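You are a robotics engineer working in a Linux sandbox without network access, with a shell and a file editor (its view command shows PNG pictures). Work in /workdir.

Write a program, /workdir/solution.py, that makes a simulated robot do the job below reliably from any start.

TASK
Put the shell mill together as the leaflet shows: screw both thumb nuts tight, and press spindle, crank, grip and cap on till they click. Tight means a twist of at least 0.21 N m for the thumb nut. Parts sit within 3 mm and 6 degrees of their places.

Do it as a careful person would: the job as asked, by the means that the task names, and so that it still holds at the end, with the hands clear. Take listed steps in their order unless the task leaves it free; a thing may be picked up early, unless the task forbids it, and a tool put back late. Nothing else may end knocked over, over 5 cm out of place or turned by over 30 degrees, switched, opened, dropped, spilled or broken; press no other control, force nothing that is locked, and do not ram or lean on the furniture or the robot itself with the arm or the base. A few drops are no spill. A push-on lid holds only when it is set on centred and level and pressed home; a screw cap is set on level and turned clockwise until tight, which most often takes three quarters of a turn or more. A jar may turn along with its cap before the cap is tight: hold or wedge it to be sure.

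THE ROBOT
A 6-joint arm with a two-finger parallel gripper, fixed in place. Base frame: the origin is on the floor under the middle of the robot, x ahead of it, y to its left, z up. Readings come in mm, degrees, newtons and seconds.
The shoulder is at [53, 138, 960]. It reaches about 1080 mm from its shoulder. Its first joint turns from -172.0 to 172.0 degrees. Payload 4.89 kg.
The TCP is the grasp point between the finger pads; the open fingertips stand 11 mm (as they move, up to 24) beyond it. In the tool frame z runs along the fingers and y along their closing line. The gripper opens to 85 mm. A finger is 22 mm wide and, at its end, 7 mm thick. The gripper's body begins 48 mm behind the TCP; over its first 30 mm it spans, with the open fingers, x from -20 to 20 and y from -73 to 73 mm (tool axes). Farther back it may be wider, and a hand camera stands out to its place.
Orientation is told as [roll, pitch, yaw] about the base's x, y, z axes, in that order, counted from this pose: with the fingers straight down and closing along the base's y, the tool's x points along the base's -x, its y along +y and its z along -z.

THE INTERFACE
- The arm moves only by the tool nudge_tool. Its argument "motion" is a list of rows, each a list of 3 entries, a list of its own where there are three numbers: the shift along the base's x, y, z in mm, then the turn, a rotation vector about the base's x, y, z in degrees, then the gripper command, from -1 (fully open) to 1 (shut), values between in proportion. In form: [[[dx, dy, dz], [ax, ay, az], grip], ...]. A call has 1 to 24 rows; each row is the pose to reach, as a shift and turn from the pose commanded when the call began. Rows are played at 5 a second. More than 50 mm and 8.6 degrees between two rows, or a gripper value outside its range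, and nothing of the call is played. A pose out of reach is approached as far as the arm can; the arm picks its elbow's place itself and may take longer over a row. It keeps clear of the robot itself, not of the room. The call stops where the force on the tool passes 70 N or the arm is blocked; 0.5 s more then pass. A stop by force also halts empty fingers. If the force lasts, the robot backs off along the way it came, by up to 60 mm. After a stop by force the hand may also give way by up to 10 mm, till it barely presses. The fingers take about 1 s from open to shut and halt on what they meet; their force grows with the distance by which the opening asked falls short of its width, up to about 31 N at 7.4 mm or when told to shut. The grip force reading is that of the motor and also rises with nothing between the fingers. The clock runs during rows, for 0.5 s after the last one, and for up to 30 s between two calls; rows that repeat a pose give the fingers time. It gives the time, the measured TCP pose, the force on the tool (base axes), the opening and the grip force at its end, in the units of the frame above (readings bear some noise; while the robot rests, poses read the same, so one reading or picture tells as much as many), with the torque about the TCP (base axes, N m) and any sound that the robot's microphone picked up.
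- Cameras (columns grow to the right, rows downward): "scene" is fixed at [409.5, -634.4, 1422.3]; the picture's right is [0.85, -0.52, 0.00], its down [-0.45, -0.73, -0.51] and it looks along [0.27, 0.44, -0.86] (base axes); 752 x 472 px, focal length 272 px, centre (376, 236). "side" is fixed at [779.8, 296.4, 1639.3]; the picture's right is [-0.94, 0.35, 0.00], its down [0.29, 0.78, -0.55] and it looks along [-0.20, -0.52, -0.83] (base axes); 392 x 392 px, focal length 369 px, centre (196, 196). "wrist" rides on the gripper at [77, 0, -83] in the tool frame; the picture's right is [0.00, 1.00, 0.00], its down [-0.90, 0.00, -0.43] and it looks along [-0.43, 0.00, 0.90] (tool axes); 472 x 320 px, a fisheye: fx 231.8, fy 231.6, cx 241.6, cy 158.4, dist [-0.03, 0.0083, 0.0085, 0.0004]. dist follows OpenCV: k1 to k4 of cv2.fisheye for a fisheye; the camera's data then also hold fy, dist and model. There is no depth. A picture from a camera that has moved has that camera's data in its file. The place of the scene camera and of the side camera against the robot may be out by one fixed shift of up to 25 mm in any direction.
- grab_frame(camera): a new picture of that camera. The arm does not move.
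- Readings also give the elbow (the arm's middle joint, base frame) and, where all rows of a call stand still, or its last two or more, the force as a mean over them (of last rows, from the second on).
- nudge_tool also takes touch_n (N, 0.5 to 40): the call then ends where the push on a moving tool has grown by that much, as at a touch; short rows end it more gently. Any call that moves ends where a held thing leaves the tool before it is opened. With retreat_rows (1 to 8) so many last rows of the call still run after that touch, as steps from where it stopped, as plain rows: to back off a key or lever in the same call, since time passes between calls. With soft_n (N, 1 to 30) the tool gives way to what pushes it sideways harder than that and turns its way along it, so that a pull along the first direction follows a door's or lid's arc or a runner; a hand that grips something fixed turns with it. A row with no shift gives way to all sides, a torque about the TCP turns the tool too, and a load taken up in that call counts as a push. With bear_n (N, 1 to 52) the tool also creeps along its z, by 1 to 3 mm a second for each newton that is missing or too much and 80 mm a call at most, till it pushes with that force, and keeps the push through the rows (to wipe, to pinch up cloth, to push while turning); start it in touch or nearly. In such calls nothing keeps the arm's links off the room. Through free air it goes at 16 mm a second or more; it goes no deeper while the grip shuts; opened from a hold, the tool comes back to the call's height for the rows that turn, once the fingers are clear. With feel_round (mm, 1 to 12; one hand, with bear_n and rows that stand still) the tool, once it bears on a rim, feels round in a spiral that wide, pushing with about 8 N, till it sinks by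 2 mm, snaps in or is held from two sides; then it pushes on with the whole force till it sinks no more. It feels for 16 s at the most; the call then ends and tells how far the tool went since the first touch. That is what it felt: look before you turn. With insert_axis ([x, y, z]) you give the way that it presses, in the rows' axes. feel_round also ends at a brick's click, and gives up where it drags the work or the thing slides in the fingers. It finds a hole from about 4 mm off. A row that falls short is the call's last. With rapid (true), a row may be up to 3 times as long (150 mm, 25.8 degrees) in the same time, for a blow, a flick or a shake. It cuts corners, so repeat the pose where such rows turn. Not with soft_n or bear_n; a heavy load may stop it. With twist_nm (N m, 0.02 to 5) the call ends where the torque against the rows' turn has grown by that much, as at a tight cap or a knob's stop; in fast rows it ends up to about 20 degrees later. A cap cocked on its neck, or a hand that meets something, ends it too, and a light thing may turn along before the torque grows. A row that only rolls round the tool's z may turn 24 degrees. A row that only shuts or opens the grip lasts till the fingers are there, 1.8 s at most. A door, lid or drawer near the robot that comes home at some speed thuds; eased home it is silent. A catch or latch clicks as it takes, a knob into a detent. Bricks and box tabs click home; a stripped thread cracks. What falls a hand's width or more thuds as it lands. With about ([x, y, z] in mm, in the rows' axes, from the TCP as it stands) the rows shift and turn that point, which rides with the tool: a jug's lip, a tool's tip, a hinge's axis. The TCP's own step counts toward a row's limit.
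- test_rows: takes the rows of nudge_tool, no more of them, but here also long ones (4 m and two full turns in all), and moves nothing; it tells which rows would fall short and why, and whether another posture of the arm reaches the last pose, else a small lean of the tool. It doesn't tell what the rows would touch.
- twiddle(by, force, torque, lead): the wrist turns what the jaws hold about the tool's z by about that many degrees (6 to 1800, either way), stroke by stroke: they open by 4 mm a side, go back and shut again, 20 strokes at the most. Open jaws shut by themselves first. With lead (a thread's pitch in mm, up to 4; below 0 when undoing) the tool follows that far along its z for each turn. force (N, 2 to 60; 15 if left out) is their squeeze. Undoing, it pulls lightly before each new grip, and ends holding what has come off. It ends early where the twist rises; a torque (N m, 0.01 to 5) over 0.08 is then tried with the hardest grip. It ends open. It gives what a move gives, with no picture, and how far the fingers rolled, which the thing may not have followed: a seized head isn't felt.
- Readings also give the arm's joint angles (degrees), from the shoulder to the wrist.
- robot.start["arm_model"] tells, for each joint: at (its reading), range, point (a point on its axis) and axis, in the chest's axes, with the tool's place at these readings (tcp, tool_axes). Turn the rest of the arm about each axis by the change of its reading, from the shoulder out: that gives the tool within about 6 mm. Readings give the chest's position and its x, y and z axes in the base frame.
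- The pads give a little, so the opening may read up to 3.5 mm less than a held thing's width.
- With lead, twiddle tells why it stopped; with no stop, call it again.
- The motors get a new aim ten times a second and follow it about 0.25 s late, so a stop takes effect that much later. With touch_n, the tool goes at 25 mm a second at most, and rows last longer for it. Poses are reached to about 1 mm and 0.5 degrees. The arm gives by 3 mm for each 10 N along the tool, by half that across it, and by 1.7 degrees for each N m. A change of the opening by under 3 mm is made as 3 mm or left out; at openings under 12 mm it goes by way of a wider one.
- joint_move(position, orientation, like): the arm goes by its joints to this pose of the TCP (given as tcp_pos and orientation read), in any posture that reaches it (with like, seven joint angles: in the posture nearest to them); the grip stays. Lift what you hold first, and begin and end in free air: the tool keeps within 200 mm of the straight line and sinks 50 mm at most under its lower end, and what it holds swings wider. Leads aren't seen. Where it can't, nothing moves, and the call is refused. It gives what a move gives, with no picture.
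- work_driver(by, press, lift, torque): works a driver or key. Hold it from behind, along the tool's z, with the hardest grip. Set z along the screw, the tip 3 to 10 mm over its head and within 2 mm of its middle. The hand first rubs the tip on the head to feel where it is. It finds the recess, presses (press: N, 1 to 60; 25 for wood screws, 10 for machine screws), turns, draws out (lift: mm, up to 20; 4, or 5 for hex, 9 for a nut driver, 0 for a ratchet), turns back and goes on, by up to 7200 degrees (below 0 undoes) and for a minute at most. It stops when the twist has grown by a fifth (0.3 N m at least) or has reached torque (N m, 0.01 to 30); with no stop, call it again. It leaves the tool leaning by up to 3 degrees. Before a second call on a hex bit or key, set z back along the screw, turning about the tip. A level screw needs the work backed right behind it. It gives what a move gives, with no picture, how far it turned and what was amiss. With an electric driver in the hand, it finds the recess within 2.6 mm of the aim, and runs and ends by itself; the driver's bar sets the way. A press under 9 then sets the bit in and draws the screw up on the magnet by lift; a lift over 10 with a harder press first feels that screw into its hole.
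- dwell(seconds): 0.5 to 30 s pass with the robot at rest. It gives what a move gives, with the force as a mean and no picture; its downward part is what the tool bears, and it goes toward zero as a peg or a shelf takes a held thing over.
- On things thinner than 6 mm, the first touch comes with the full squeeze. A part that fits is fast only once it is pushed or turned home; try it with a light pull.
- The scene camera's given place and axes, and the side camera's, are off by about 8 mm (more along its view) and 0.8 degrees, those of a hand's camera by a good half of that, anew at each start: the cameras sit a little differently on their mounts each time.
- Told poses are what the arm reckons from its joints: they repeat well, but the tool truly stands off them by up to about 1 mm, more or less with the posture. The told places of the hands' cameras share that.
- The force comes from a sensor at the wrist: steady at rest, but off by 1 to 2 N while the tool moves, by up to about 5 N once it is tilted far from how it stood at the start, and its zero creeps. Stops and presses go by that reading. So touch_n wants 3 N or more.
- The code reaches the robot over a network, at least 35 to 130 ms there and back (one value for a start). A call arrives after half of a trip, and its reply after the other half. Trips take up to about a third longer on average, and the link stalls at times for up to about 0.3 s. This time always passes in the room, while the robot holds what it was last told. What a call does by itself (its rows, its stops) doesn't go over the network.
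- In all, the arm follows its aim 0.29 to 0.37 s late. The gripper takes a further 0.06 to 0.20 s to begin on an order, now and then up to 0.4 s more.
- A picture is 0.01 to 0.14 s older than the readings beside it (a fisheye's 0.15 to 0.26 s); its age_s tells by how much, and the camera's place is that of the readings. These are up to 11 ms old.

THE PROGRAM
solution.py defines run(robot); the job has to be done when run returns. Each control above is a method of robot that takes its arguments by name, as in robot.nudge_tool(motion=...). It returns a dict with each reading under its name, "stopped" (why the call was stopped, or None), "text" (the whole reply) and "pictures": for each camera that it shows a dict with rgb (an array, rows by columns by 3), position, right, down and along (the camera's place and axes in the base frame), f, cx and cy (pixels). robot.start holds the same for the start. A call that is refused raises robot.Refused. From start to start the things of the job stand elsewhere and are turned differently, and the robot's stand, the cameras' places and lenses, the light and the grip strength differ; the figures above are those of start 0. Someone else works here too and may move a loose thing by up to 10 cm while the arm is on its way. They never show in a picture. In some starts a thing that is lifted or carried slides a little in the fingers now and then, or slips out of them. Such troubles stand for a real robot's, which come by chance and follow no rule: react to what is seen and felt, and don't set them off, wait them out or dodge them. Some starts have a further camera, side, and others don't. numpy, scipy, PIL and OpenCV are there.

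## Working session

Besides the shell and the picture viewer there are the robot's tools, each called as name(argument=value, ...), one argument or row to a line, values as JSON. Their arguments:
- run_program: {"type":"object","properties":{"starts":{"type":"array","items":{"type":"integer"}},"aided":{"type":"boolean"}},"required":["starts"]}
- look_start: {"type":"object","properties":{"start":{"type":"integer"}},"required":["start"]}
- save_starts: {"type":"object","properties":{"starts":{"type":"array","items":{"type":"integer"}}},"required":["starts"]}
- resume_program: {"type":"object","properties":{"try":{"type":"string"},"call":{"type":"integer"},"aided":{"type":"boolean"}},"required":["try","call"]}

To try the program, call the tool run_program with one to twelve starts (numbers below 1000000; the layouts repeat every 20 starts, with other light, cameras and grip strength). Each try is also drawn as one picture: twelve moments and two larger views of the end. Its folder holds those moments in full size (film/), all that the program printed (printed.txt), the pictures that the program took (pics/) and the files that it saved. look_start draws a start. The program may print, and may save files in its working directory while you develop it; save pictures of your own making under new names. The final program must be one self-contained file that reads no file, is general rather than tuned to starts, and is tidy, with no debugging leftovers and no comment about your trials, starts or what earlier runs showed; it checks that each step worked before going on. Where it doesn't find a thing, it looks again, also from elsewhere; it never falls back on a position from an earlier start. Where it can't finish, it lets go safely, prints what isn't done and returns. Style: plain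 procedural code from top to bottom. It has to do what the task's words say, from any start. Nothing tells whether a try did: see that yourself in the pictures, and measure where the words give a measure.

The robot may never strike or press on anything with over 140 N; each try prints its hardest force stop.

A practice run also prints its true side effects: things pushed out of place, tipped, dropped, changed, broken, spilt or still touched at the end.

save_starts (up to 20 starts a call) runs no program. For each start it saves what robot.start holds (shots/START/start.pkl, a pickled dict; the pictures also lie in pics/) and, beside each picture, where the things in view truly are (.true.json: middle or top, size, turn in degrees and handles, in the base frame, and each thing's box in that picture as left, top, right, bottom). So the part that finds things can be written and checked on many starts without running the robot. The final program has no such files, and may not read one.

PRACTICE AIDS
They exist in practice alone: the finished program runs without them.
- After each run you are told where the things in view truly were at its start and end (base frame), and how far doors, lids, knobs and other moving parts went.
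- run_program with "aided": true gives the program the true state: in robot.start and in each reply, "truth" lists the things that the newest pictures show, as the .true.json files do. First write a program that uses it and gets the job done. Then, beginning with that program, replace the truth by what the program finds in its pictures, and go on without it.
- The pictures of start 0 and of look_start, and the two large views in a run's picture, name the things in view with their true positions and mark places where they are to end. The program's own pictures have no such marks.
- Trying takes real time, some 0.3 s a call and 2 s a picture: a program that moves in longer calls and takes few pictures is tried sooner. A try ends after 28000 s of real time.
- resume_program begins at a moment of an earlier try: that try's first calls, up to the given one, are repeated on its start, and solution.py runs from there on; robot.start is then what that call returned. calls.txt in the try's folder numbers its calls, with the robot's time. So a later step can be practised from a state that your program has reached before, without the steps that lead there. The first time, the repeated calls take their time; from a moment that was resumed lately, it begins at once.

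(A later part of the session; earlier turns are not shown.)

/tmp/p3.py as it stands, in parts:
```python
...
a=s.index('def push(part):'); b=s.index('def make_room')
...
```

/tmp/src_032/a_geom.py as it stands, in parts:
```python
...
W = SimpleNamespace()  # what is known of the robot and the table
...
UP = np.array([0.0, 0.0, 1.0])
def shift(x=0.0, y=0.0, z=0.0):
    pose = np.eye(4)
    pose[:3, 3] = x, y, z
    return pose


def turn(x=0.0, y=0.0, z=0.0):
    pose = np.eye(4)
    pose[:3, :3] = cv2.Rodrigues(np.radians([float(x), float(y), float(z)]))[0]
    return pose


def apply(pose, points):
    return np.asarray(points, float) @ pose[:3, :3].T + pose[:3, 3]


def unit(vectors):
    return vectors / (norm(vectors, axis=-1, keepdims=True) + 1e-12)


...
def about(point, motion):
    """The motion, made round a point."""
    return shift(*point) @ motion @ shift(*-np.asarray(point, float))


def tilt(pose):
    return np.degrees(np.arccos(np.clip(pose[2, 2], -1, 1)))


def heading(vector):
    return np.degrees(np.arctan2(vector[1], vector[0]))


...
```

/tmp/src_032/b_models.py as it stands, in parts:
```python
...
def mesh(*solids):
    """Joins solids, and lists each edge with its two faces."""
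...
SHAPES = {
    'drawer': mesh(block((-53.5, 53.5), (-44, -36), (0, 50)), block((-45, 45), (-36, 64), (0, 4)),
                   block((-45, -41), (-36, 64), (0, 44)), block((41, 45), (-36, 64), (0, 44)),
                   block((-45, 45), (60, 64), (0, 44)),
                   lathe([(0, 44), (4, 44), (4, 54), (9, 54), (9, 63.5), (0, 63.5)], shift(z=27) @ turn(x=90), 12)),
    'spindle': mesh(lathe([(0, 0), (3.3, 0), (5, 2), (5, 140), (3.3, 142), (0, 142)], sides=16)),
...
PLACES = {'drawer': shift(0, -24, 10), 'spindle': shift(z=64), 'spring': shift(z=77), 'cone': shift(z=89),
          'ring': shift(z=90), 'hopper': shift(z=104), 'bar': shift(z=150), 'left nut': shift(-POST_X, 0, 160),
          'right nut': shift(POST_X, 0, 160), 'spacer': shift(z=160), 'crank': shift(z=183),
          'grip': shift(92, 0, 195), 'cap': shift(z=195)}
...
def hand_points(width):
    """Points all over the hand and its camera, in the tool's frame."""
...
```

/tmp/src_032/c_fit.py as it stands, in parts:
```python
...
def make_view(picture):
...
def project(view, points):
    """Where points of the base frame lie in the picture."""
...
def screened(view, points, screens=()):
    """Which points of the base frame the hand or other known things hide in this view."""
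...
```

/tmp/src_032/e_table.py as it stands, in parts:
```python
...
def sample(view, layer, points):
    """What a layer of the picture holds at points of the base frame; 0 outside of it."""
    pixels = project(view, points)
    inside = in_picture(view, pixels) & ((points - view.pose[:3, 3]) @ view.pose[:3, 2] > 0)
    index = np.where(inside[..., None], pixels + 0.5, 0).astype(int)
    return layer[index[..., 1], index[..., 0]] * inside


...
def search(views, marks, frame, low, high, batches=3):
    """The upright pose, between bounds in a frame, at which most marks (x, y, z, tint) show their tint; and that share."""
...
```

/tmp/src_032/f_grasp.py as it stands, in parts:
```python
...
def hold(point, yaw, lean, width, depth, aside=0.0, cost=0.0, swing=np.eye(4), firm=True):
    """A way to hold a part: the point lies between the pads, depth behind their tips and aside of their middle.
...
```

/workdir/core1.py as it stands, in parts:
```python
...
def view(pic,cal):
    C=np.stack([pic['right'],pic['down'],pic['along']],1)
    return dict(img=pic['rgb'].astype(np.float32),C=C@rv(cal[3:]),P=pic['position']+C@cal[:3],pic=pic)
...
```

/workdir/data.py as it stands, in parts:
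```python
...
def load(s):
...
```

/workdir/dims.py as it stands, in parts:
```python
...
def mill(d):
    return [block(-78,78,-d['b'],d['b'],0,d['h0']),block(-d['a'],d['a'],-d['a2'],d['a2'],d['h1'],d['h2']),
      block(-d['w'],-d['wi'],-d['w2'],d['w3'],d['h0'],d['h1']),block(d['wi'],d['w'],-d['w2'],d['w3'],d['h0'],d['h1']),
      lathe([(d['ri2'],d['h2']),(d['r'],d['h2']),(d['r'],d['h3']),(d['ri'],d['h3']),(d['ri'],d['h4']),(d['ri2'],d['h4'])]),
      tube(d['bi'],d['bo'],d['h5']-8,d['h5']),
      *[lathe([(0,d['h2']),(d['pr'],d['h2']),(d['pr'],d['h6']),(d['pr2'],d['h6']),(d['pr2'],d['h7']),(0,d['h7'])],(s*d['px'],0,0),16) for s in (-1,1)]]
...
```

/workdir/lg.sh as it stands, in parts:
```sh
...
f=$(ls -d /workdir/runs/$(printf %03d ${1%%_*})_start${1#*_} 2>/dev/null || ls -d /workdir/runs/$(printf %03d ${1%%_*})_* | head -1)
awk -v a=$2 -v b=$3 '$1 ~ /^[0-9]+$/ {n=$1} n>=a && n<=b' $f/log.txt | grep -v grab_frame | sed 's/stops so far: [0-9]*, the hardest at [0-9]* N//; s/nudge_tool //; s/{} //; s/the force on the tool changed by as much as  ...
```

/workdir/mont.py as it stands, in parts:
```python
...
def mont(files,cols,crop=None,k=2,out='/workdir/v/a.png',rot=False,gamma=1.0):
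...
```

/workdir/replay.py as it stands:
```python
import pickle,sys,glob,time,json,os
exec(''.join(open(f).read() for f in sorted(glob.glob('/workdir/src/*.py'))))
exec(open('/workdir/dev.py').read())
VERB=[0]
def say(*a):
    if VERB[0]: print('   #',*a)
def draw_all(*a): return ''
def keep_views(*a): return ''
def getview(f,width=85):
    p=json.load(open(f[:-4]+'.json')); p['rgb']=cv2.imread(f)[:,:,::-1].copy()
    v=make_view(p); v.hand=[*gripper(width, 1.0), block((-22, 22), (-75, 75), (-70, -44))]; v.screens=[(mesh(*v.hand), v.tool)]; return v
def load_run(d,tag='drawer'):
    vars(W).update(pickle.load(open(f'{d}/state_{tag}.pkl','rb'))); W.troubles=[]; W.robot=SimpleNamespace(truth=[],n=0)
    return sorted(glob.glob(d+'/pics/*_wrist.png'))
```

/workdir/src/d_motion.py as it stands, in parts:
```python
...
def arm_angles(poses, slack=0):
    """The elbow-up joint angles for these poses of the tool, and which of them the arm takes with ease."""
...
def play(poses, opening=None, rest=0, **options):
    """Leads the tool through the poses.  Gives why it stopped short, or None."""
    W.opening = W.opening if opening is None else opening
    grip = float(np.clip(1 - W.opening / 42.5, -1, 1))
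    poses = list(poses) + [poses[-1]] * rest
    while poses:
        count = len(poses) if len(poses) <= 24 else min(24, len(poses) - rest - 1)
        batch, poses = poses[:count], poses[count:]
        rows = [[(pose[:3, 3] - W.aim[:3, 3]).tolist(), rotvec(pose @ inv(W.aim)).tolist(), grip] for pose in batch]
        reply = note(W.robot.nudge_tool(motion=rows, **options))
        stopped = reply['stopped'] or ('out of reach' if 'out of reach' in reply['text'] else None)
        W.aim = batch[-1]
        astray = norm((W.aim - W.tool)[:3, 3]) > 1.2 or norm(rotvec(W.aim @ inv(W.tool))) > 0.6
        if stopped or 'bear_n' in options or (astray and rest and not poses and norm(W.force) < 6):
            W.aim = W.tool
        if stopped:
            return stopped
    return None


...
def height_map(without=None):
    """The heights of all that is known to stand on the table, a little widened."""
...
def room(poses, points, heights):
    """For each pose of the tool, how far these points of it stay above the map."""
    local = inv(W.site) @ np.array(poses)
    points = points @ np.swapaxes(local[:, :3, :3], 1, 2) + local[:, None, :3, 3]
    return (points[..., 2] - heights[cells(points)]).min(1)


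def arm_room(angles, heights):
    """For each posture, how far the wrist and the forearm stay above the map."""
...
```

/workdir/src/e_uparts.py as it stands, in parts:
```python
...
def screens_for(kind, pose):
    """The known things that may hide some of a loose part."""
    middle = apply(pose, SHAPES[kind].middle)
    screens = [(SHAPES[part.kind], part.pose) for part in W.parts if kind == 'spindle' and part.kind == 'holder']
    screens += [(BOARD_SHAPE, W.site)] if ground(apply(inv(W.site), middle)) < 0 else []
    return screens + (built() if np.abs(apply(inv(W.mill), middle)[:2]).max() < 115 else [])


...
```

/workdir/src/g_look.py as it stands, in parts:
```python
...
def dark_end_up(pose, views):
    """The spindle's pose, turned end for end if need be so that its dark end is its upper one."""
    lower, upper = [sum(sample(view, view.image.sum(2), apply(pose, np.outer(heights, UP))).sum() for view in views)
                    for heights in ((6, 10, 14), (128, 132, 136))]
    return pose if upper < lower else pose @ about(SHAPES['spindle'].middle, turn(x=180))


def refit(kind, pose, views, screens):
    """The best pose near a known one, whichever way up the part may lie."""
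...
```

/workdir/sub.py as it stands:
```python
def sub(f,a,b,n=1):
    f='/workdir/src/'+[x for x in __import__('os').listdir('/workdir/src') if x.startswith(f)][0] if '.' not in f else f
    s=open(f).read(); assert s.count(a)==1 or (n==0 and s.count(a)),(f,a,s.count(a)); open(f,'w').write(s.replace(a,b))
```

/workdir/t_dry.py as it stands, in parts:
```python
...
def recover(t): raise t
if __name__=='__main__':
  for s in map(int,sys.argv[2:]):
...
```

```bash
cd /workdir; for s in 80 83; do echo == $s; grep "#" runs/032_start$s/log.txt | sed -n '/DROP spindle/,$p' | sed 's/  */ /g' | cut -c1-170 | head -48; done
```

```text
== 80
 # set DROP spindle 4 13 [-88.8 25.7 146.1] ax [0.2 0.2] tilt 0.3 yaw -168.1 [('spindle', [-160.9, -8.6, 5.1], 90, 161.0)]
 # TROUBLE Trouble('dropped')
 # fallen odds spindle 37.468406470896554 
 # fallen spindle [-212.2 -34.1 6.1] ax [63.7 26.2] tilt 91.0 yaw -64.1 57 0.8 [0.57] TRUTH-off [-12.4 -5.9 0.2] tilt 90 
 # examine spindle [-223.9 -39.8 5.6] ax [63.9 26.1] tilt 90.2 yaw 25.8 [0.74 0.82] gap -0.0 TRUTH-off [-0.7 -0.1 -0.3] tilt 90 
 # take spindle [ 0. 0. 57.] 180 90 hand tilt 0 26 1.8
 # still there 0.78 [ 0.33 -0.08 -0.16]
 # in hand spindle [-0.2 -0.3 0.9] [-0.1 -1. -0.2] 0.75 TRUTH-off [-1.5 -0.6 -0.3] tilt 90
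 # set down spindle [-289.9 -144.1 5. ] ax [29.7 60.3] tilt 90.0 yaw 150.3 hand tilt 0
 # examine spindle [-290.4 -144.1 5.9] ax [29.9 60.1] tilt 90.6 yaw 60.1 [0.77 0.76] gap -0.5 TRUTH-off [-1.5 -0.1 -0.1] tilt 90 
 # take spindle [ 0. 0. 120.] 180 45 hand tilt 46 26 15.6
 # still there 0.75 [ 0.34 0.14 -0.17]
 # in hand spindle [-1.5 -0.5 3.8] [-0.7 1.6 -0.1] 0.7 TRUTH-off [-1.5 -0.1 -0.1] tilt 90
 # in hand spindle [-0.1 -0. -0.3] [-0.4 1.9 0.1] 0.62 TRUTH-off [-1.3 0.1 -0.7] tilt 179
 # slid 1.1 0 0.7 0.62
 # mill [1.5 0.1 0. ] ax [ 0. -0.] tilt 0.0 yaw -0.0 False 0.77
 # sink False 4.1 [-0.36 -0.06 -0.21]
 # sink True 1.5 [-0.02 -0.33 4.54]
 # sink True 1.4 [-0.06 -0.35 5.41]
 # TROUBLE Trouble('the spindle did not click')
 # set down spindle [-274.1 -144. 5. ] ax [29.9 60.1] tilt 90.0 yaw 150.1 hand tilt 45
 # examine spindle [-261.8 -123.7 4.5] ax [30. 59.9] tilt 88.8 yaw -120.0 [0.7 0.73] gap -0.5 TRUTH-off [ 8.8 18.5 -0.9] tilt 90 
 # take spindle [ 0. 0. 120.] 180 45 hand tilt 44 26 13.8
 # still there 0.55 [-0.26 0.63 0.01]
 # in hand spindle [-3.1 -1. 4.1] [-0.5 0.5 -0.1] 0.65 TRUTH-off [ 9.8 17.6 -0.9] tilt 90
 # in hand spindle [ 0. -0.4 -0. ] [ 0.2 1. -0.1] 0.57 TRUTH-off [-0.8 0.7 20. ] tilt 179
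 # slid 0.6 0 0.65 0.57
 # mill [1.6 0.1 0. ] ax [-0. -0.] tilt 0.0 yaw 0.2 False 0.72
 # sink False 4.0 [-0.3 -0.1 -0.45]
 # sink False -0.6 [-0.54 -0.15 -0.04]
 # TROUBLE Trouble('the spindle did not click')
 # set down spindle [-274.3 -143.8 4.9] ax [30.1 59.8] tilt 87.0 yaw -118.2 hand tilt 42
 # examine spindle [-259. -118.3 4.6] ax [30.3 59.7] tilt 89.0 yaw -120.3 [0.62 0.63] gap -0.4 TRUTH-off [14.2 27.3 -0.9] tilt 90 
 # take spindle [ 0. 0. 120.] 180 45 hand tilt 44 26 13.8
 # still there 0.51 [-0.76 -0.12 0.03]
 # in hand spindle [-3.1 -0.5 1.7] [-0.6 1.6 0. ] 0.5 TRUTH-off [14.7 26.7 -0.9] tilt 90
 # in hand spindle [ 0.1 -0. -0.2] [-0.4 1.8 0.1] 0.56 TRUTH-off [-0.8 1.1 30.9] tilt 179
 # slid 1.0 0 0.5 0.56
 # mill [ 1.6 -0.1 0. ] ax [-0. -0.] tilt 0.0 yaw 0.1 False 0.72
 # sink False 3.7 [-0.08 0.13 -0.22]
 # sink False -1.2 [-0.17 -0.06 -0.02]
 # TROUBLE Trouble('the spindle did not click')
 # set down spindle [-274.4 -143.7 4.9] ax [30.2 59.6] tilt 87.0 yaw -115.4 hand tilt 42
 # examine spindle [-263.6 -110.5 7.7] ax [31.4 58.5] tilt 91.6 yaw 58.6 [0.47 0.45] gap -1.2 TRUTH-off [21.1 25.2 -0.7] tilt 90 
 # examine spindle [-258.7 -116.4 5.1] ax [30.7 59.3] tilt 90.6 yaw 59.3 [0.54 0.51 0.63] gap -1.3 TRUTH-off [16.9 30.7 0.6] tilt 90 
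 # take spindle [ 0. 0. 71.] 180 90 hand tilt 1 26 2.0
 # still there 0.55 [ 0.17 -0.34 -0. ]
 # TROUBLE Trouble('the spindle could not be gripped')
== 83
 # set DROP spindle 6 13 [-66.9 20.2 189.2] ax [-0.2 -0.2] tilt 0.2 yaw -149.2 [('spindle', [-164.8, -138.5, 4.1], 90, 148.0)]
 # TROUBLE Trouble('dropped')
 # fallen odds spindle 16.471944595318778 
 # fallen spindle [-160.9 30.4 9.9] ax [26.7 -4.3] tilt 27.1 yaw 177.8 5 0.47 [0.29] TRUTH-off [ -29.4 -189.7 -69. ] tilt 90 
 # mill [0.5 0.6 0. ] ax [-0. 0.] tilt 0.0 yaw 0.0 False 0.7
 # kept hopper 0.72 TRUTH-off [ 1.1 -2.1 -0.9] tilt 0
 # kept bar 0.84 TRUTH-off [ 1.2 -2. -0.9] tilt 0
 # kept crank 0.58 TRUTH-off [ 1.2 -2.9 -3.9] tilt 90
 # kept nut 0.82 TRUTH-off [ 0.8 -2.1 -1.1] tilt 0
 # kept nut 0.65 TRUTH-off [ 0.4 -1.2 -0.7] tilt 57
 # kept spindle 0.26 TRUTH-off [ -19.2 -204.8 -66.9] tilt 90
 # kept grip 0.48 TRUTH-off [ 6.4 -0.4 0.1] tilt 80
 # kept spacer 0.66 TRUTH-off [ 1.2 -2.3 -0.6] tilt 90
 # kept cap 0.81 TRUTH-off [ 4. -3.4 -1.4] tilt 0
 # kept ring 0.68 TRUTH-off [ 2.3 -1. -1.1] tilt 0
 # kept cone 0.77 TRUTH-off [ 1.8 -1.5 -1. ] tilt 0
 # kept spring 0.17 TRUTH-off [ 16.1 -64.5 -0.9] tilt 0
 # found spindle [ -89.6 -146.4 5.4] ax [-76.7 -13.3] tilt 89.9 yaw 103.6 39
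 # found grip [ 310.3 -134.9 9.8] ax [ 11.7 -72. ] tilt 76.4 yaw -120.4 25
 # found spring [-144.8 -181.2 -1.4] ax [-2.6 14.5] tilt 14.7 yaw -10.8 9
 # examine spindle [ -90.5 -146.2 4.5] ax [-76.4 -13.6] tilt 89.4 yaw 13.4 [0.87 0.74] gap -0.6 TRUTH-off [ 1.1 -1.7 -1.1] tilt 90 
 # take spindle [ 0. 0. 120.] 0 45 hand tilt 44 26 13.2
 # still there 0.96 [-0.77 1.25 -0.07]
 # in hand spindle [-0.1 -0.2 -0.1] [0.7 0.4 0.2] 0.65 TRUTH-off [ 1.1 -1.9 -1.1] tilt 90
 # in hand spindle [-1.1 -0.5 -0.4] [-1. -0.7 -0.3] 0.57 TRUTH-off [ -0.3 -11. -0.9] tilt 8
 # slid 1.1 0 0.65 0.57
 # mill [0.5 0.5 0. ] ax [-0. 0.] tilt 0.0 yaw 0.1 False 0.68
 # sink True 24.8 [-0.28 -0.14 -0.6 ]
 # probe [ 1.06 -1.06 0. ]
 # probe [1.45 0.39 0. ]
 # probe [0.38 1.45 0. ]
 # probe [-1.06 1.06 0. ]
 # probe [-1.45 -0.39 0. ]
 # probe [-0.38 -1.45 0. ]
 # probe [ 2.13 -2.11 0. ]
 # sink True 4.7 [-0.13 -0.06 2.16]
 # sink False 4.7 [-0.04 -0.87 -1.95]
 # sink True 4.2 [ 0.07 -0.21 -2.3 ]
 # TROUBLE Trouble('the spindle did not click')
 # set down spindle [-203.8 -22.2 4.9] ax [-30. -59.8] tilt 87.0 yaw 61.4 hand tilt 42
 # examine spindle [-278. -152.2 4.8] ax [27.9 62.1] tilt 90.7 yaw 62.3 [0.89 0.85] gap -1.8 TRUTH-off [ 0.1 -1.5 0.1] tilt 90 
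 # take spindle [ 0. 0. 57.] 180 90 hand tilt 1 26 3.8
 # still there 0.69 [ 0.6 -0.36 -0.13]
 # in hand spindle [-0.6 0.2 -0.2] [-0. 0.8 0.3] 0.6 TRUTH-off [ 0.4 -0.6 0.1] tilt 90
 # set down spindle [-242. -144.1 5. ] ax [29.8 60.2] tilt 90.0 yaw 150.2 hand tilt 0
 # examine spindle [-242. -143.3 5. ] ax [30.2 59.8] tilt 88.9 yaw -120.3 [0.88 0.86] gap -0.1 TRUTH-off [ 0.6 -1.3 -2.2] tilt 90 
 # take spindle [ 0. 0. 120.] 180 45 hand tilt 44 26 13.8
 # still there 0.86 [-0.01 -0.23 -0.14]
```

```bash
cd /workdir; n=$(grep -n "examine spindle" runs/030_start$(ls runs | grep ^030 | head -1 | sed 's/.*start//')/log.txt | head -1 | cut -d: -f1); d=$(ls -d runs/030_* | head -1); sed -n "$n,$((n+32))p" $d/log.txt | sed 's/stops so far: [0-9]*, the hardest at [0-9]* N//; s/nudge_tool //; s/  */ /g' | cut -c1-230; python3 -c "
import json,glob
t=json.load(open(sorted(glob.glob('shots/0/pics/*wrist.true.json'))[0]))
print([x for x in (t if isinstance(t,list) else t['things']) if 'spindle' in x['name']])"
```

```text
 # examine spindle [-139.6 40. 0. ] ax [-0.4 0.1] tilt 0.4 yaw -0.1 [0.88 0.92] gap -0.0 TRUTH-off [-1.1 -0.6 0.5] tilt 0 
 # take spindle [ 0. 0. 120.] 90 0 hand tilt 0 26 2.4
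86 18 {} t 202.1 p [-140.7 39.9 177.4] F [-0.1 0.1 0.3] T [0.0, 0.01, 0.01] w 25.6 0.1 
87 grab_frame {'camera': 'wrist'}
 # still there 0.9 [ 0.36 0.21 -0. ]
88 8 {'touch_n': 8} t 204.7 p [-140.5 39.9 140.7] F [0.4 0.2 0.2] T [0.06, -0.04, 0.0] w 25.6 0.0 
89 4 {'touch_n': 6} t 206.2 p [-140.6 40.3 132.8] F [-0.4 0.3 0.4] T [0.0, 0.07, 0.01] w 25.6 0.2 
90 3 {'soft_n': 8} t 208.2 p [-140.7 40.3 132.8] F [-0.4 0.4 0.5] T [0.03, 0.06, 0.01] w 10.0 32.5 
91 grab_frame {'camera': 'wrist'}
 # in hand spindle [1.4 0.6 1. ] [-0.1 3.2 0. ] 0.62 TRUTH-off [-1.3 -0.6 0.5] tilt 0
92 8 {} t 210.7 p [-140.2 40.3 172.7] F [-0.1 0.5 -0.9] T [0.05, 0.06, -0.01] w 10.0 31.5 
93 16 {} t 214.7 p [ -0.4 0.8 224.2] F [-0. 0.4 -0.3] T [0.04, 0.03, 0.02] w 10.0 32.5 
94 grab_frame {'camera': 'wrist'}
 # in hand spindle [1.9 0.5 1. ] [0.1 3.7 0. ] 0.66 TRUTH-off [-1.5 0.3 0.4] tilt 0
 # slid 0.5 0 0.62 0.66
 # mill [-0.4 -0.2 0. ] ax [0. 0.] tilt 0.0 yaw 0.1 False 0.78
95 7 {'touch_n': 6} t 217.1 p [ 0.2 -0.1 212.9] F [-0.1 0.4 -0.5] T [0.05, 0.07, 0.02] w 10.0 31.9 
96 11 {'touch_n': 5} t 220.0 p [ 0.2 0.1 201.1] F [-0. 0.1 -0.6] T [0.01, 0.01, 0.01] w 10.0 31.8 
 # sink False 4.1 [-0.13 0.03 -0.05]
97 6 {'touch_n': 5} t 221.6 p [ 0.2 0.3 199.2] F [-0.1 0.4 0.7] T [0.02, 0.01, 0.0] w 10.0 31.6 stopped in row 5: the force on the tool changed by as much as was asked; the commanded pose now lies on the row's line, as far along a
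 # sink True 2.2 [-0.06 0.06 1.21]
98 5 {'touch_n': 5} t 223.1 p [ 0.2 0.3 199.2] F [-0.3 0.1 0.9] T [-0.02, -0.01, -0.01] w 10.0 31.4 stopped in row 5: the force on the tool changed by as much as was asked; the commanded pose now lies on the row's line, as far alo
 # sink True 2.2 [-0.45 -0.69 7.42]
99 4 {'bear_n': 22, 'insert_axis': [0, 0, -1]} t 224.6 p [ 0.1 0.4 198.1] F [-1.2 -3.6 19.3] T [0.18, 0.05, -0.01] w 10.0 31.6 heard: snap
100 4 {'bear_n': 30, 'insert_axis': [0, 0, -1]} t 226.2 p [ -0.1 1. 191. ] F [-2.1 0.8 19.2] T [0.09, 0.03, 0.02] w 10.0 31.7 
 # on spindle -6.0
101 3 {} t 228.8 p [ -0.1 1.1 190.9] F [0.1 0.3 0.3] T [0.05, 0.02, 0.02] w 20.0 0.0 
102 6 {} t 230.7 p [ 0.4 -0.1 212.1] F [-0.1 0.1 -0.3] T [0.02, 0.0, 0.0] w 20.0 0.0 
103 11 {} t 233.8 p [ -2.4 -35.9 220.2] F [ 0.3 0. -0.6] T [0.01, -0.07, 0.05] w 20.0 0.0 
104 grab_frame {'camera': 'wrist'}
 # mill [-0.2 0.1 0. ] ax [0. 0.] tilt 0.0 yaw -0.1 False 0.77
 # check spindle 0.64 1.0 1.2 TRUTH-off [-1. -0.1 1.4] tilt 0 
105 8 {} t 236.5 p [ -1.9 -53.1 270.2] F [-0. 0. -0.4] T [-0.01, -0.02, 0.01] w 85.2 0.0 
[{'name': 'mill spindle', 'centre': [679.0, -184.0, 821.0], 'size': [10.0, 10.0, 142.0], 'yaw': -135.0, 'tilt': 0, 'foot_top_z': [750.0, 892.0], 'box': [51, 177, 89, 218]}, {'name': 'spindle cap', 'centre': [818.0, -12.0, 749.0], 'size': [20.0, 20.0, 17.0], 'yaw': 119.0, 'tilt': 0, 'foot_top_z': [740.0, 757.0]}]
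```

```bash
cd /workdir; cat mont.py; ls runs/032_start80/*spindle* | head -30; python3 - <<'EOF'
import cv2,glob,numpy as np
fs=[]
for s in (80,83,84,86,95,99):
    f=[f for f in sorted(glob.glob(f'runs/032_start{s}/d*_spindle.jpg')) if 'hand' not in f and 'fallen' not in f][1:3]
    fs.append(np.hstack([cv2.imread(x) for x in f]))
cv2.imwrite('v/a.png',np.vstack(fs))
EOF
```

```text
import cv2,numpy as np,sys
def mont(files,cols,crop=None,k=2,out='/workdir/v/a.png',rot=False,gamma=1.0):
    t=[]
    for f in files:
        im=cv2.imread(f) if isinstance(f,str) else f
        if crop: im=im[crop[1]:crop[3],crop[0]:crop[2]]
        im=cv2.resize(im,None,fx=k,fy=k,interpolation=cv2.INTER_CUBIC)
        if gamma!=1: im=(255*(im/255.)**gamma).astype(np.uint8)
        if rot: im=im[::-1,::-1].copy()
        if isinstance(f,str): cv2.putText(im,f.split('/')[-1][:-4],(3,14),0,.5,(0,255,255),1)
        t.append(im)
    while len(t)%cols: t.append(t[0]*0)
    cv2.imwrite(out,np.vstack([np.hstack(t[i:i+cols]) for i in range(0,len(t),cols)]))
runs/032_start80/d085_spindle.jpg
runs/032_start80/d091_hand_spindle.jpg
runs/032_start80/d100_fallen_spindle.jpg
runs/032_start80/d104_spindle.jpg
runs/032_start80/d110_hand_spindle.jpg
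runs/032_start80/d120_spindle.jpg
runs/032_start80/d126_hand_spindle.jpg
runs/032_start80/d129_hand_spindle.jpg
runs/032_start80/d150_spindle.jpg
runs/032_start80/d156_hand_spindle.jpg
runs/032_start80/d159_hand_spindle.jpg
runs/032_start80/d179_spindle.jpg
runs/032_start80/d185_hand_spindle.jpg
runs/032_start80/d188_hand_spindle.jpg
runs/032_start80/d208_spindle.jpg
runs/032_start80/d210_spindle.jpg
runs/032_start80/d221_spindle.jpg
runs/032_start80/d239_spindle.jpg
runs/032_start80/d245_hand_spindle.jpg
runs/032_start80/d248_hand_spindle.jpg
runs/032_start80/d270_fallen_spindle.jpg
runs/032_start80/k100_fallen_spindle.pkl
runs/032_start80/k104_ex_spindle.pkl
runs/032_start80/k120_ex_spindle.pkl
runs/032_start80/k150_ex_spindle.pkl
runs/032_start80/k179_ex_spindle.pkl
runs/032_start80/k208_ex_spindle.pkl
runs/032_start80/k210_ex_spindle.pkl
runs/032_start80/k221_ex_spindle.pkl
runs/032_start80/k239_ex_spindle.pkl
```

View /workdir/v/a.png

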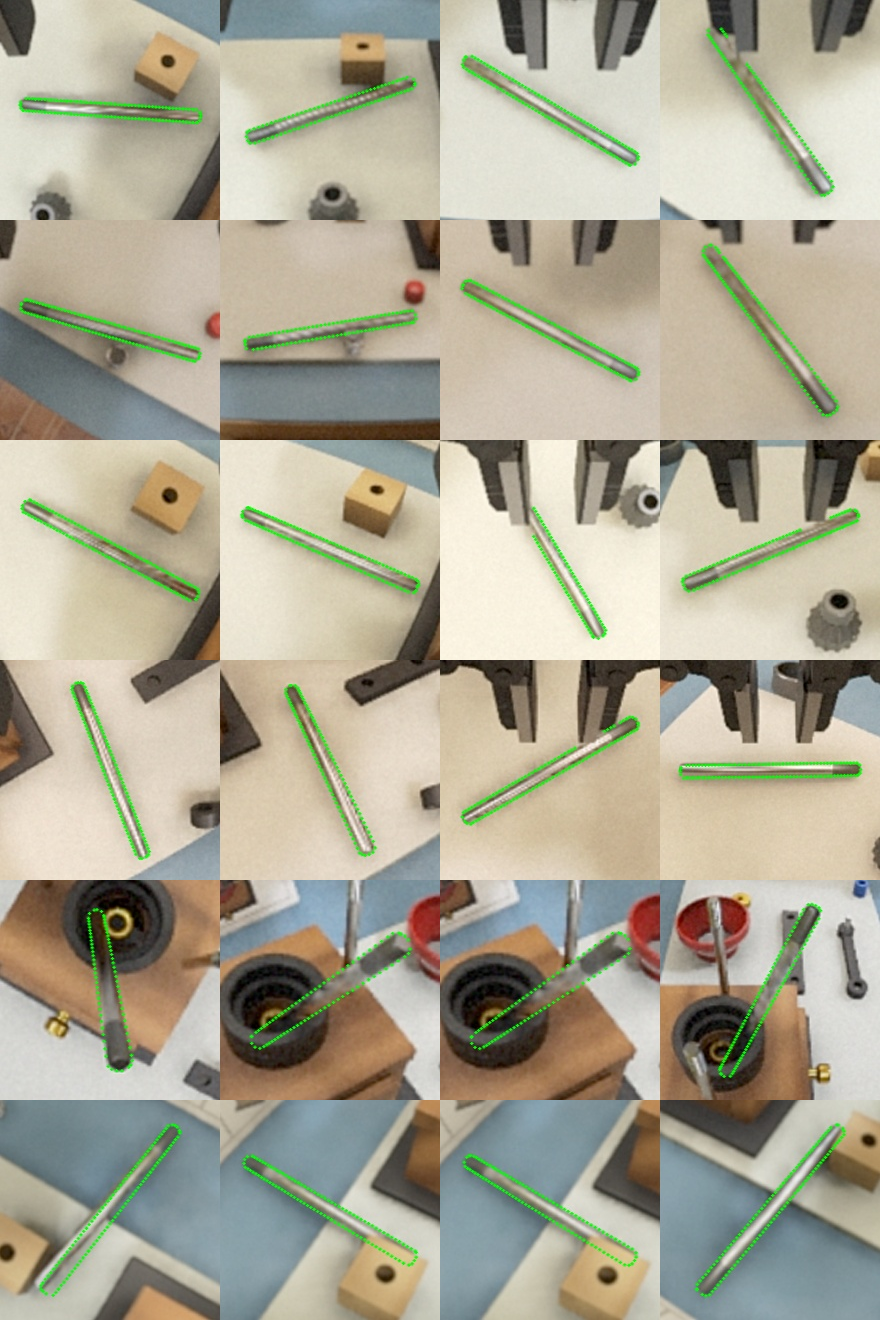

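```bash
cd /workdir; cat > t_end.py <<'EOF'
exec(open('replay.py').read())
def loadk(f):
    d=pickle.load(open(f,'rb')); vars(W).update(d['W']); W.robot=SimpleNamespace(truth=d['truth'],n=0); W.troubles=[]
    views=[]
    for lens,h in d['views']:
        v=make_view(lens); v.hand=h; v.screens=[(mesh(*h),v.tool)]; views.append(v)
    return d,views
if __name__=='__main__':
  rows=[];out=[]
  for f in sorted(glob.glob('runs/03[12]_*/k*_ex_spindle.pkl')):
    s=f.split('/')[1]; 
    if sum(s==o[0] for o in out)>=4: continue
    d,views=loadk(f); part=d['part']
    if tilt(part.pose)<20: continue
    t=[t for t in d['truth'] if t['name']=='mill spindle']
    if not t: continue
    pose=refit('spindle',part.pose,views[-3:],screens_for('spindle',part.pose))
    off=t[0]['centre']-apply(pose,(0,0,71))
    if norm(off)>4: print(f,off); continue
    strips=[]
    for v in views[-2:]:
        side=unit(np.cross(pose[:3,2],v.pose[:3,3]-apply(pose,(0,0,71))))
        P=apply(pose,np.outer(np.arange(-6,148,.5),UP))[None]+np.arange(-7,7.1,.5)[:,None,None]*side
        strips.append(cv2.remap(v.image,project(v,P).astype(np.float32),None,cv2.INTER_CUBIC).clip(0,255))
    im=np.vstack(strips).astype(np.uint8)[:,:,::-1].copy(); im=np.pad(im,((0,14),(0,6),(0,0)))
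    cv2.putText(im,f"{s[-2:]} {f.split('/')[-1][:4]} ty {t[0]['yaw']} my {heading(pose[:3,2]):.0f}",(2,69),0,.4,(0,255,255),1)
    rows.append(im); out.append((s,f,pose))
  pickle.dump(out,open('v/ends.pkl','wb'))
  from mont import mont
  mont(rows,4,k=1)
EOF
time python3 t_end.py
```

```text
runs/032_start80/k150_ex_spindle.pkl [  6.92 -19.25  -0.94]
runs/032_start80/k179_ex_spindle.pkl [  9.32 -29.32  -0.86]
runs/032_start80/k208_ex_spindle.pkl [  2.96 -32.74  -0.69]
runs/032_start80/k210_ex_spindle.pkl [  9.84 -33.61   0.64]
runs/032_start80/k221_ex_spindle.pkl [77.54 75.97  0.22]
runs/032_start85/k102_ex_spindle.pkl [-1.92  0.6  12.17]
runs/032_start85/k104_ex_spindle.pkl [-2.28  0.87 12.57]
runs/032_start85/k107_ex_spindle.pkl [-4.15 -0.88  6.23]
runs/032_start85/k116_ex_spindle.pkl [-1.09  2.29 15.72]
runs/032_start85/k118_ex_spindle.pkl [-3.11  2.03 11.86]
runs/032_start85/k120_ex_spindle.pkl [-3.33  1.97 11.81]
runs/032_start85/k140_ex_spindle.pkl [ 1.04 74.54 -2.26]
runs/032_start99/k105_ex_spindle.pkl [ 4.79  3.52 -0.22]
runs/032_start99/k137_ex_spindle.pkl [4.87 2.86 0.38]
runs/032_start99/k153_ex_spindle.pkl [3.99 2.26 0.57]
real	0m34.255s
user	0m34.075s
sys	0m0.244s
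```

View /workdir/v/a.png

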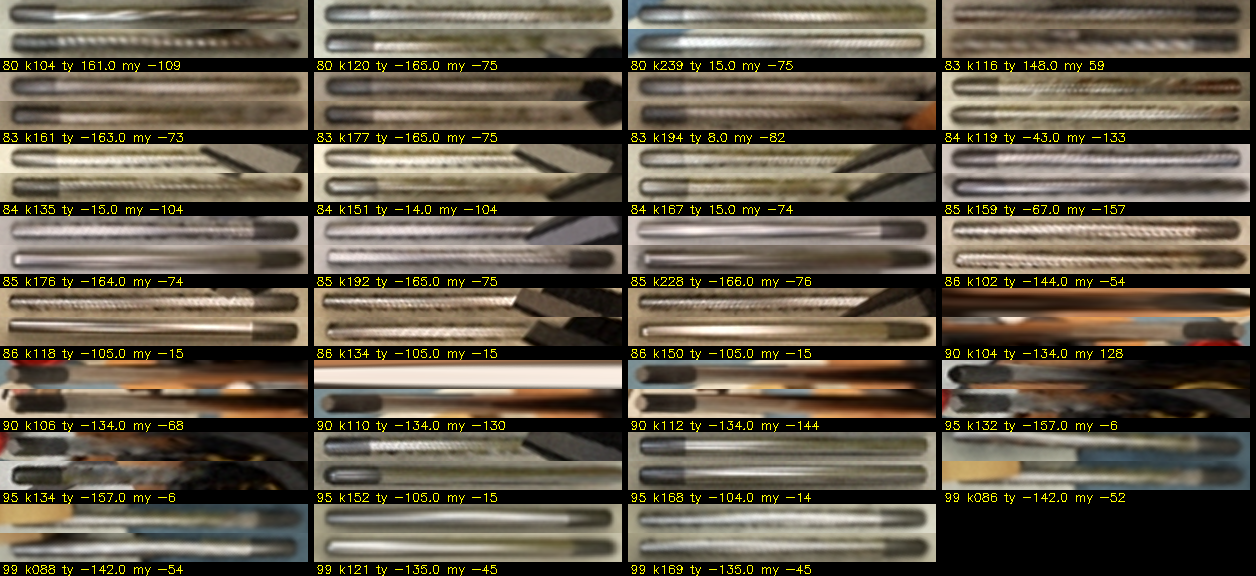

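```bash
cd /workdir; cat > t_sp2.py <<'EOF'
import sys
exec(open('t_dry.py').read().split("if __name__")[0])
for s in (0,2,11,17):
    vars(W).update(pickle.load(open(f'v/world{s}.pkl','rb'))); W.held=None
    sp=[p for p in W.parts if p.kind=='spindle'][0]
    dr=[p for p in W.parts if p.kind=='drawer'][0]; dr.pose=W.mill@PLACES['drawer']
    H=height_map(without=sp)
    for lean,y in ((-90,60),(-90,90),(-90,120),(-80,60),(-70,60),(-70,90),(90,45),(90,135),(80,30)):
        g=hold((0,0,127),y,lean,10,4)
        poses=np.array([W.mill@PLACES['spindle']@g.pose]); whole=hand_points(20)
        a,e=arm_angles(poses); a2,e2=arm_angles(poses@shift(z=-45))
        print(s,lean,y,np.round(a[0]),e,np.round(a2[0]),e2,'hand',room(poses,whole,H).round(),'arm',arm_room(a,H).round(),arm_room(a2,H).round())
EOF
python3 t_sp2.py
```

```text
0 -90 60 [-19.  51. 119. 260. 146.   0.] [False] [-13.  51. 120. 261. 152.   0.] [False] hand [53.] arm [-0.] [22.]
0 -90 90 [-38.  50. 136. 277.  97.   0.] [False] [-37.  52. 142. 284.  98.   0.] [False] hand [74.] arm [29.] [33.]
0 -90 120 [-65.  51. 138. 278.  40.  -0.] [False] [-73.  53. 144. 287.  32.  -0.] [False] hand [71.] arm [10.] [33.]
0 -80 60 [-19.  42. 125. 240. 144.  14.] [ True] [-14.  40. 127. 238. 150.  18.] [ True] hand [73.] arm [73.] [90.]
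0 -70 60 [-21.  33. 129. 220. 140.  26.] [ True] [-15.  29. 132. 214. 144.  30.] [ True] hand [78.] arm [135.] [157.]
0 -70 90 [-39.  31. 142. 243.  96.   2.] [False] [-37.  26. 148. 244.  97.   3.] [False] hand [80.] arm [129.] [144.]
0 90 45 [-57.  55.  60.  25.  57.   0.] [ True] [-59.  60.  50.  20.  59.   0.] [ True] hand [-8.] arm [-103.] [-124.]
0 90 135 [-28.  70.  30.  10. 118.   0.] [ True] [-27.  82.   6.  -2. 117.  -0.] [False] hand [-8.] arm [-9.] [-33.]
0 80 30 [-62.  42.  78.  43.  48.   9.] [ True] [-64.  45.  71.  39.  50.   8.] [ True] hand [-1.] arm [86.] [80.]
2 -90 60 [-50.  52. 112. 255. 116.  -0.] [False] [-47.  51. 118. 259. 118.  -0.] [False] hand [71.] arm [6.] [21.]
2 -90 90 [-68.  51. 120. 261.  67.   0.] [False] [-71.  50. 127. 267.  64.   0.] [False] hand [74.] arm [33.] [33.]
2 -90 120 [-81.  53. 109. 252.  24.   0.] [False] [-87.  52. 114. 256.  18.   0.] [False] hand [71.] arm [4.] [33.]
2 -80 60 [-50.  45. 116. 240. 115.   5.] [False] [-47.  42. 122. 243. 118.   5.] [False] hand [77.] arm [58.] [88.]
2 -70 60 [-50.  38. 119. 224. 113.   9.] [ True] [-48.  33. 124. 225. 115.  10.] [ True] hand [78.] arm [108.] [146.]
2 -70 90 [-67.  35. 126. 229.  69.  -8.] [ True] [-70.  30. 133. 231.  67.  -9.] [ True] hand [80.] arm [130.] [145.]
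2 90 45 [-68.  86.  -3.  -6.  67.   0.] [False] [-69.  88.  -8.  -7.  68.   1.] [False] hand [-8.] arm [31.] [44.]
2 90 135 [-44.  87.  -5.  -8. 134.  -0.] [False] [-42.  90. -12. -10. 132.  -1.] [False] hand [-8.] arm [33.] [27.]
2 80 30 [-72.  76.  11.   9.  57.   7.] [False] [-74.  83.  -5.   0.  59.   6.] [False] hand [-1.] arm [107.] [114.]
11 -90 60 [-42.  50. 133. 273. 123.   0.] [False] [-37.  50. 136. 277. 128.   0.] [False] hand [71.] arm [5.] [33.]
11 -90 90 [-72.  53. 143. 286.  63.   0.] [False] [-78.  58. 150. 298.  57.   0.] [False] hand [74.] arm [33.] [33.]
11 -90 120 [-91.  50. 135. 275.  15.  -0.] [False] [-100.   51.  139.  280.    5.   -0.] [False] hand [71.] arm [18.] [33.]
11 -80 60 [-43.  41. 138. 257. 122.   6.] [False] [-38.  39. 142. 258. 127.   8.] [False] hand [77.] arm [69.] [89.]
11 -70 60 [-44.  31. 140. 238. 119.  12.] [ True] [-40.  26. 145. 236. 123.  14.] [ True] hand [78.] arm [131.] [147.]
11 -70 90 [-70.  29. 150. 248.  67.  -9.] [False] [-75.  25. 158. 250.  62. -11.] [False] hand [80.] arm [130.] [146.]
11 90 45 [-69.  57.  55.  22.  69.   0.] [ True] [-70.  64.  42.  16.  70.   0.] [ True] hand [-8.] arm [18.] [-59.]
11 90 135 [-40.  59.  52.  21. 130.   0.] [ True] [-37.  66.  38.  14. 127.   0.] [ True] hand [-8.] arm [-89.] [-94.]
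11 80 30 [-74.  46.  71.  38.  59.   6.] [ True] [-76.  50.  62.  33.  61.   6.] [ True] hand [-1.] arm [124.] [148.]
17 -90 60 [-24.  54. 105. 250. 142.   0.] [False] [-19.  53. 108. 252. 146.   0.] [False] hand [58.] arm [-7.] [5.]
17 -90 90 [-40.  51. 122. 263.  96.   0.] [False] [-39.  50. 129. 269.  96.   0.] [False] hand [58.] arm [33.] [33.]
17 -90 120 [-59.  51. 122. 263.  46.  -0.] [False] [-64.  50. 129. 269.  41.  -0.] [False] hand [71.] arm [18.] [33.]
17 -80 60 [-24.  46. 111. 232. 140.  12.] [ True] [-20.  44. 115. 232. 144.  14.] [ True] hand [77.] arm [49.] [88.]
17 -70 60 [-25.  38. 115. 214. 136.  22.] [ True] [-21.  34. 118. 211. 140.  25.] [ True] hand [78.] arm [116.] [153.]
17 -70 90 [-40.  34. 128. 232.  95.   2.] [ True] [-39.  30. 134. 234.  96.   2.] [ True] hand [80.] arm [129.] [144.]
17 90 45 [-56.  75.  20.   4.  56.  -0.] [False] [-58.  96. -24. -17.  56.   1.] [False] hand [-8.] arm [-108.] [-98.]
17 90 135 [-30.  87.  -5.  -8. 120.  -0.] [False] [-29.  89. -11.  -8. 119.  -2.] [False] hand [-8.] arm [-49.] [5.]
17 80 30 [-59.  55.  53.  32.  45.  10.] [ True] [-62.  59.  43.  26.  47.   9.] [ True] hand [-1.] arm [86.] [46.]
```

```bash
cd /workdir; python3 - <<'EOF'
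import glob,re
for f in sorted(glob.glob('runs/02[4-9]_*/log.txt')+glob.glob('runs/030_*/log.txt')):
    L=open(f).read().split('\n')
    i=[k for k,l in enumerate(L) if '# on spindle' in l]
    if not i: continue
    k=i[0]-1; out=[]
    while 'bear_n' in L[k]:
        F=re.search(r'F \[(.*?)\]',L[k])[1].split()[-1]; g=re.search(r' w ([\d.]+) ([\d.]+)',L[k])[2]
        out.append(F+('*' if 'snap' in L[k] else '')); k-=1
    print(f.split('/')[1], g, ' '.join(out[::-1]), L[i[0]].split()[-1], end=' | ')
EOF
```

```text
025_start40 32.0 19.* 19.5 -6.0 | 025_start43 32.1 19.* 24.9 -2.8 | 025_start44 45.1 18.7* 24.3 -1.3 | 025_start45 40.1 18.9* 25.9 -0.3 | 025_start46 35.4 19.4* 20.5 -5.2 | 025_start48 31.9 17.9* 23.5 -4.4 | 025_start49 38.5 19.9* 18.5 -7.3 | 025_start50 43.5 19.* 28.8 0.9 | 025_start51 35.8 17.8* 19.9 -6.7 | 025_start54 36.3 18.9* 19.8 -8.2 | 025_start55 40.1 19.6* 17.7 -8.5 | 025_start56 32.7 19.2* 23.5 -4.1 | 026_start60 39.5 20.6* 22.1 -3.7 | 026_start61 29.1 18.8* 22.1 -3.5 | 026_start62 37.7 19.4* 21.7 -6.5 | 026_start63 35.7 18.7* 21.3 -3.5 | 026_start64 29.1 18.8* 19.4 -6.0 | 026_start65 41.9 18.8* 24.3 -2.3 | 026_start66 31.8 19.2* 21.1 -6.3 | 026_start67 43.1 20.7* 29.5 1.1 | 026_start68 30.0 18.9* 20.2 -6.6 | 026_start69 31.6 19.1* 20. -6.8 | 026_start70 40.7 19.9* 26.8 -0.3 | 026_start71 42.1 19.8* 23.2 -3.4 | 028_start1 32.3 19.1* 19.8 -6.0 | 028_start13 36.4 18.* 19.3 -7.8 | 028_start14 44.7 19.9* 28.1 1.0 | 028_start17 31.0 19.1* 21.3 -7.1 | 028_start18 30.6 20.5* 20.7 -6.8 | 028_start19 33.2 19.1* 22.2 -4.6 | 028_start2 36.1 18.1* 18.7 -8.9 | 028_start54 36.1 19.3* 19.2 -7.8 | 028_start61 29.1 18.8* 19.7 -4.8 | 028_start62 36.9 20.* 18.5 -8.0 | 028_start67 43.0 18.5* 28.8 0.7 | 028_start7 41.0 20.6* 24.5 -4.2 | 030_start1 31.6 19.3* 19.2 -6.0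 | 030_start13 36.9 19.2* 19.3 -7.9 | 030_start2 36.8 18.9* 18.5 -8.8 | 030_start51 35.6 18.3* 19.4 -7.0 | 030_start54 35.8 19.* 18.8 -7.5 | 030_start61 28.7 18.9* 21. -4.9 | 030_start63 35.7 19.3* 18.1 -6.7 | 030_start67 43.0 19.4* 30.1 1.2 | 030_start68 29.7 19.1* 20.4 -5.7 | 030_start72 29.6 18.8* 22.7 -3.9 | 030_start74 37.2 19.3* 20.9 -5.9 | 
```

```bash
cd /workdir; PYTHONPATH=. python3 - <<'EOF'
from sub import sub
sub('g_', '''    """The spindle's pose, turned end for end if need be so that its dark end is its upper one."""
    lower, upper = [sum(sample(view, view.image.sum(2), apply(pose, np.outer(heights, UP))).sum() for view in views)
                    for heights in ((6, 10, 14), (128, 132, 136))]
    return pose if upper < lower else pose @ about(SHAPES['spindle'].middle, turn(x=180))
''', '''    """The spindle's pose, turned end for end if need be so that its dark end is its upper one.

    The bright steel may mirror dark things, so it is the sharp step in the shade that tells.
    """
    def step(end, view):
        side = unit(np.cross(end[:3, 2], view.pose[:3, 3] - end[:3, 3]))
        points = apply(end, np.outer(np.arange(110, 131), UP))
        shade = np.mean([sample(view, view.image.sum(2), points + aside * side) for aside in range(-3, 4)], 0)
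        if shade.min() == 0 or screened(view, points, screens).any():
            return 0.0
        return np.convolve(np.log(shade), [-1, -1, -1, 0, 0, 1, 1, 1], 'valid')[3:-3].max()

    ends = pose, pose @ about(SHAPES['spindle'].middle, turn(x=180))
    say('ends', [[round(step(end, view), 2) for view in views] for end in ends])
    return max(ends, key=lambda end: sum(step(end, view) for view in views))
''')
sub('g_', "def dark_end_up(pose, views):", "def dark_end_up(pose, views, screens):")
sub('g_', "dark_end_up(pose, views) if", "dark_end_up(pose, views, screens) if")
sub('g_', '''        starts += list(tumbled''', '''        starts += [pose @ shift(z=z) for z in range(-45, 46, 15)] if kind == 'spindle' else []
        starts += list(tumbled''')
EOF
cat > t_end2.py <<'EOF'
exec(open('t_end.py').read().split("if __name__")[0])
VERB[0]=1
for s,f,pose in pickle.load(open('v/ends.pkl','rb')):
    d,views=loadk(f); print(s[-2:],f.split('/')[-1][:4],end=' ')
    dark_end_up(pose,views[-3:],screens_for('spindle',pose))
EOF
python3 t_end2.py | sed 's/np.float[0-9]*//g'
```

```text
80 k104    # ends [[(-0.18), (0.51)], [(1.11), (1.22)]]
80 k120    # ends [[(0.42), 0.0], [(0.59), (1.31)]]
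80 k239    # ends [[(0.24), (0.11)], [(0.66), (1.08)]]
83 k116    # ends [[(1.13), (1.54)], [(0.07), (0.23)]]
83 k161    # ends [[(0.43), (0.38)], [(0.8), (1.13)]]
83 k177    # ends [[0.0, 0.0], [(0.77), (1.26)]]
83 k194    # ends [[(0.62), (0.38)], [(0.69), (1.3)]]
84 k119    # ends [[(0.4), (0.51)], [(1.16), (0.66)]]
84 k135    # ends [[0.0, 0.0], [(0.53), (1.31)]]
84 k151    # ends [[0.0, 0.0], [(0.44), (0.89)]]
84 k167    # ends [[0.0, 0.0], [(0.43), (1.12)]]
85 k159    # ends [[(0.12), (0.24)], [(1.16), (0.47)]]
85 k176    # ends [[(2.0), (1.3)], [(0.19), (0.08)]]
85 k192    # ends [[0.0, (1.6)], [(0.2), (-0.02)]]
85 k228    # ends [[(1.96), (0.66)], [(0.21), (0.33)]]
86 k102    # ends [[(1.22), (1.35)], [(0.25), (0.17)]]
86 k118    # ends [[0.0, (1.74)], [(0.19), (0.13)]]
86 k134    # ends [[0.0, 0.0], [(0.36), (0.35)]]
86 k150    # ends [[0.0, (1.35)], [(0.24), (0.32)]]
90 k104    # ends [[(0.17), (1.78)], [(-0.06), (0.19)]]
90 k106    # ends [[(0.01), (0.25), (0.52)], [(0.19), (1.46), (3.0)]]
90 k110    # ends [[(0.02), (0.75)], [(0.1), (1.64)]]
90 k112    # ends [[(0.0), (0.86), (0.44)], [(0.0), (1.61), (2.04)]]
95 k132    # ends [[(0.25), 0.0], [(0.85), (1.27)]]
95 k134    # ends [[(0.12), 0.0, 0.0], [(0.88), (1.32), (1.96)]]
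95 k152    # ends [[0.0, (0.02)], [(1.57), (0.62)]]
95 k168    # ends [[(0.07), (0.11)], [(1.51), (1.43)]]
99 k086    # ends [[(1.25), (1.77)], [(0.17), 0.0]]
99 k088    # ends [[(1.31), (1.72), (1.21)], [(0.12), 0.0, (0.52)]]
99 k121    # ends [[(1.49), (0.9)], [(0.07), (0.06)]]
99 k169    # ends [[(1.12), (1.31)], [(0.34), (0.28)]]
```

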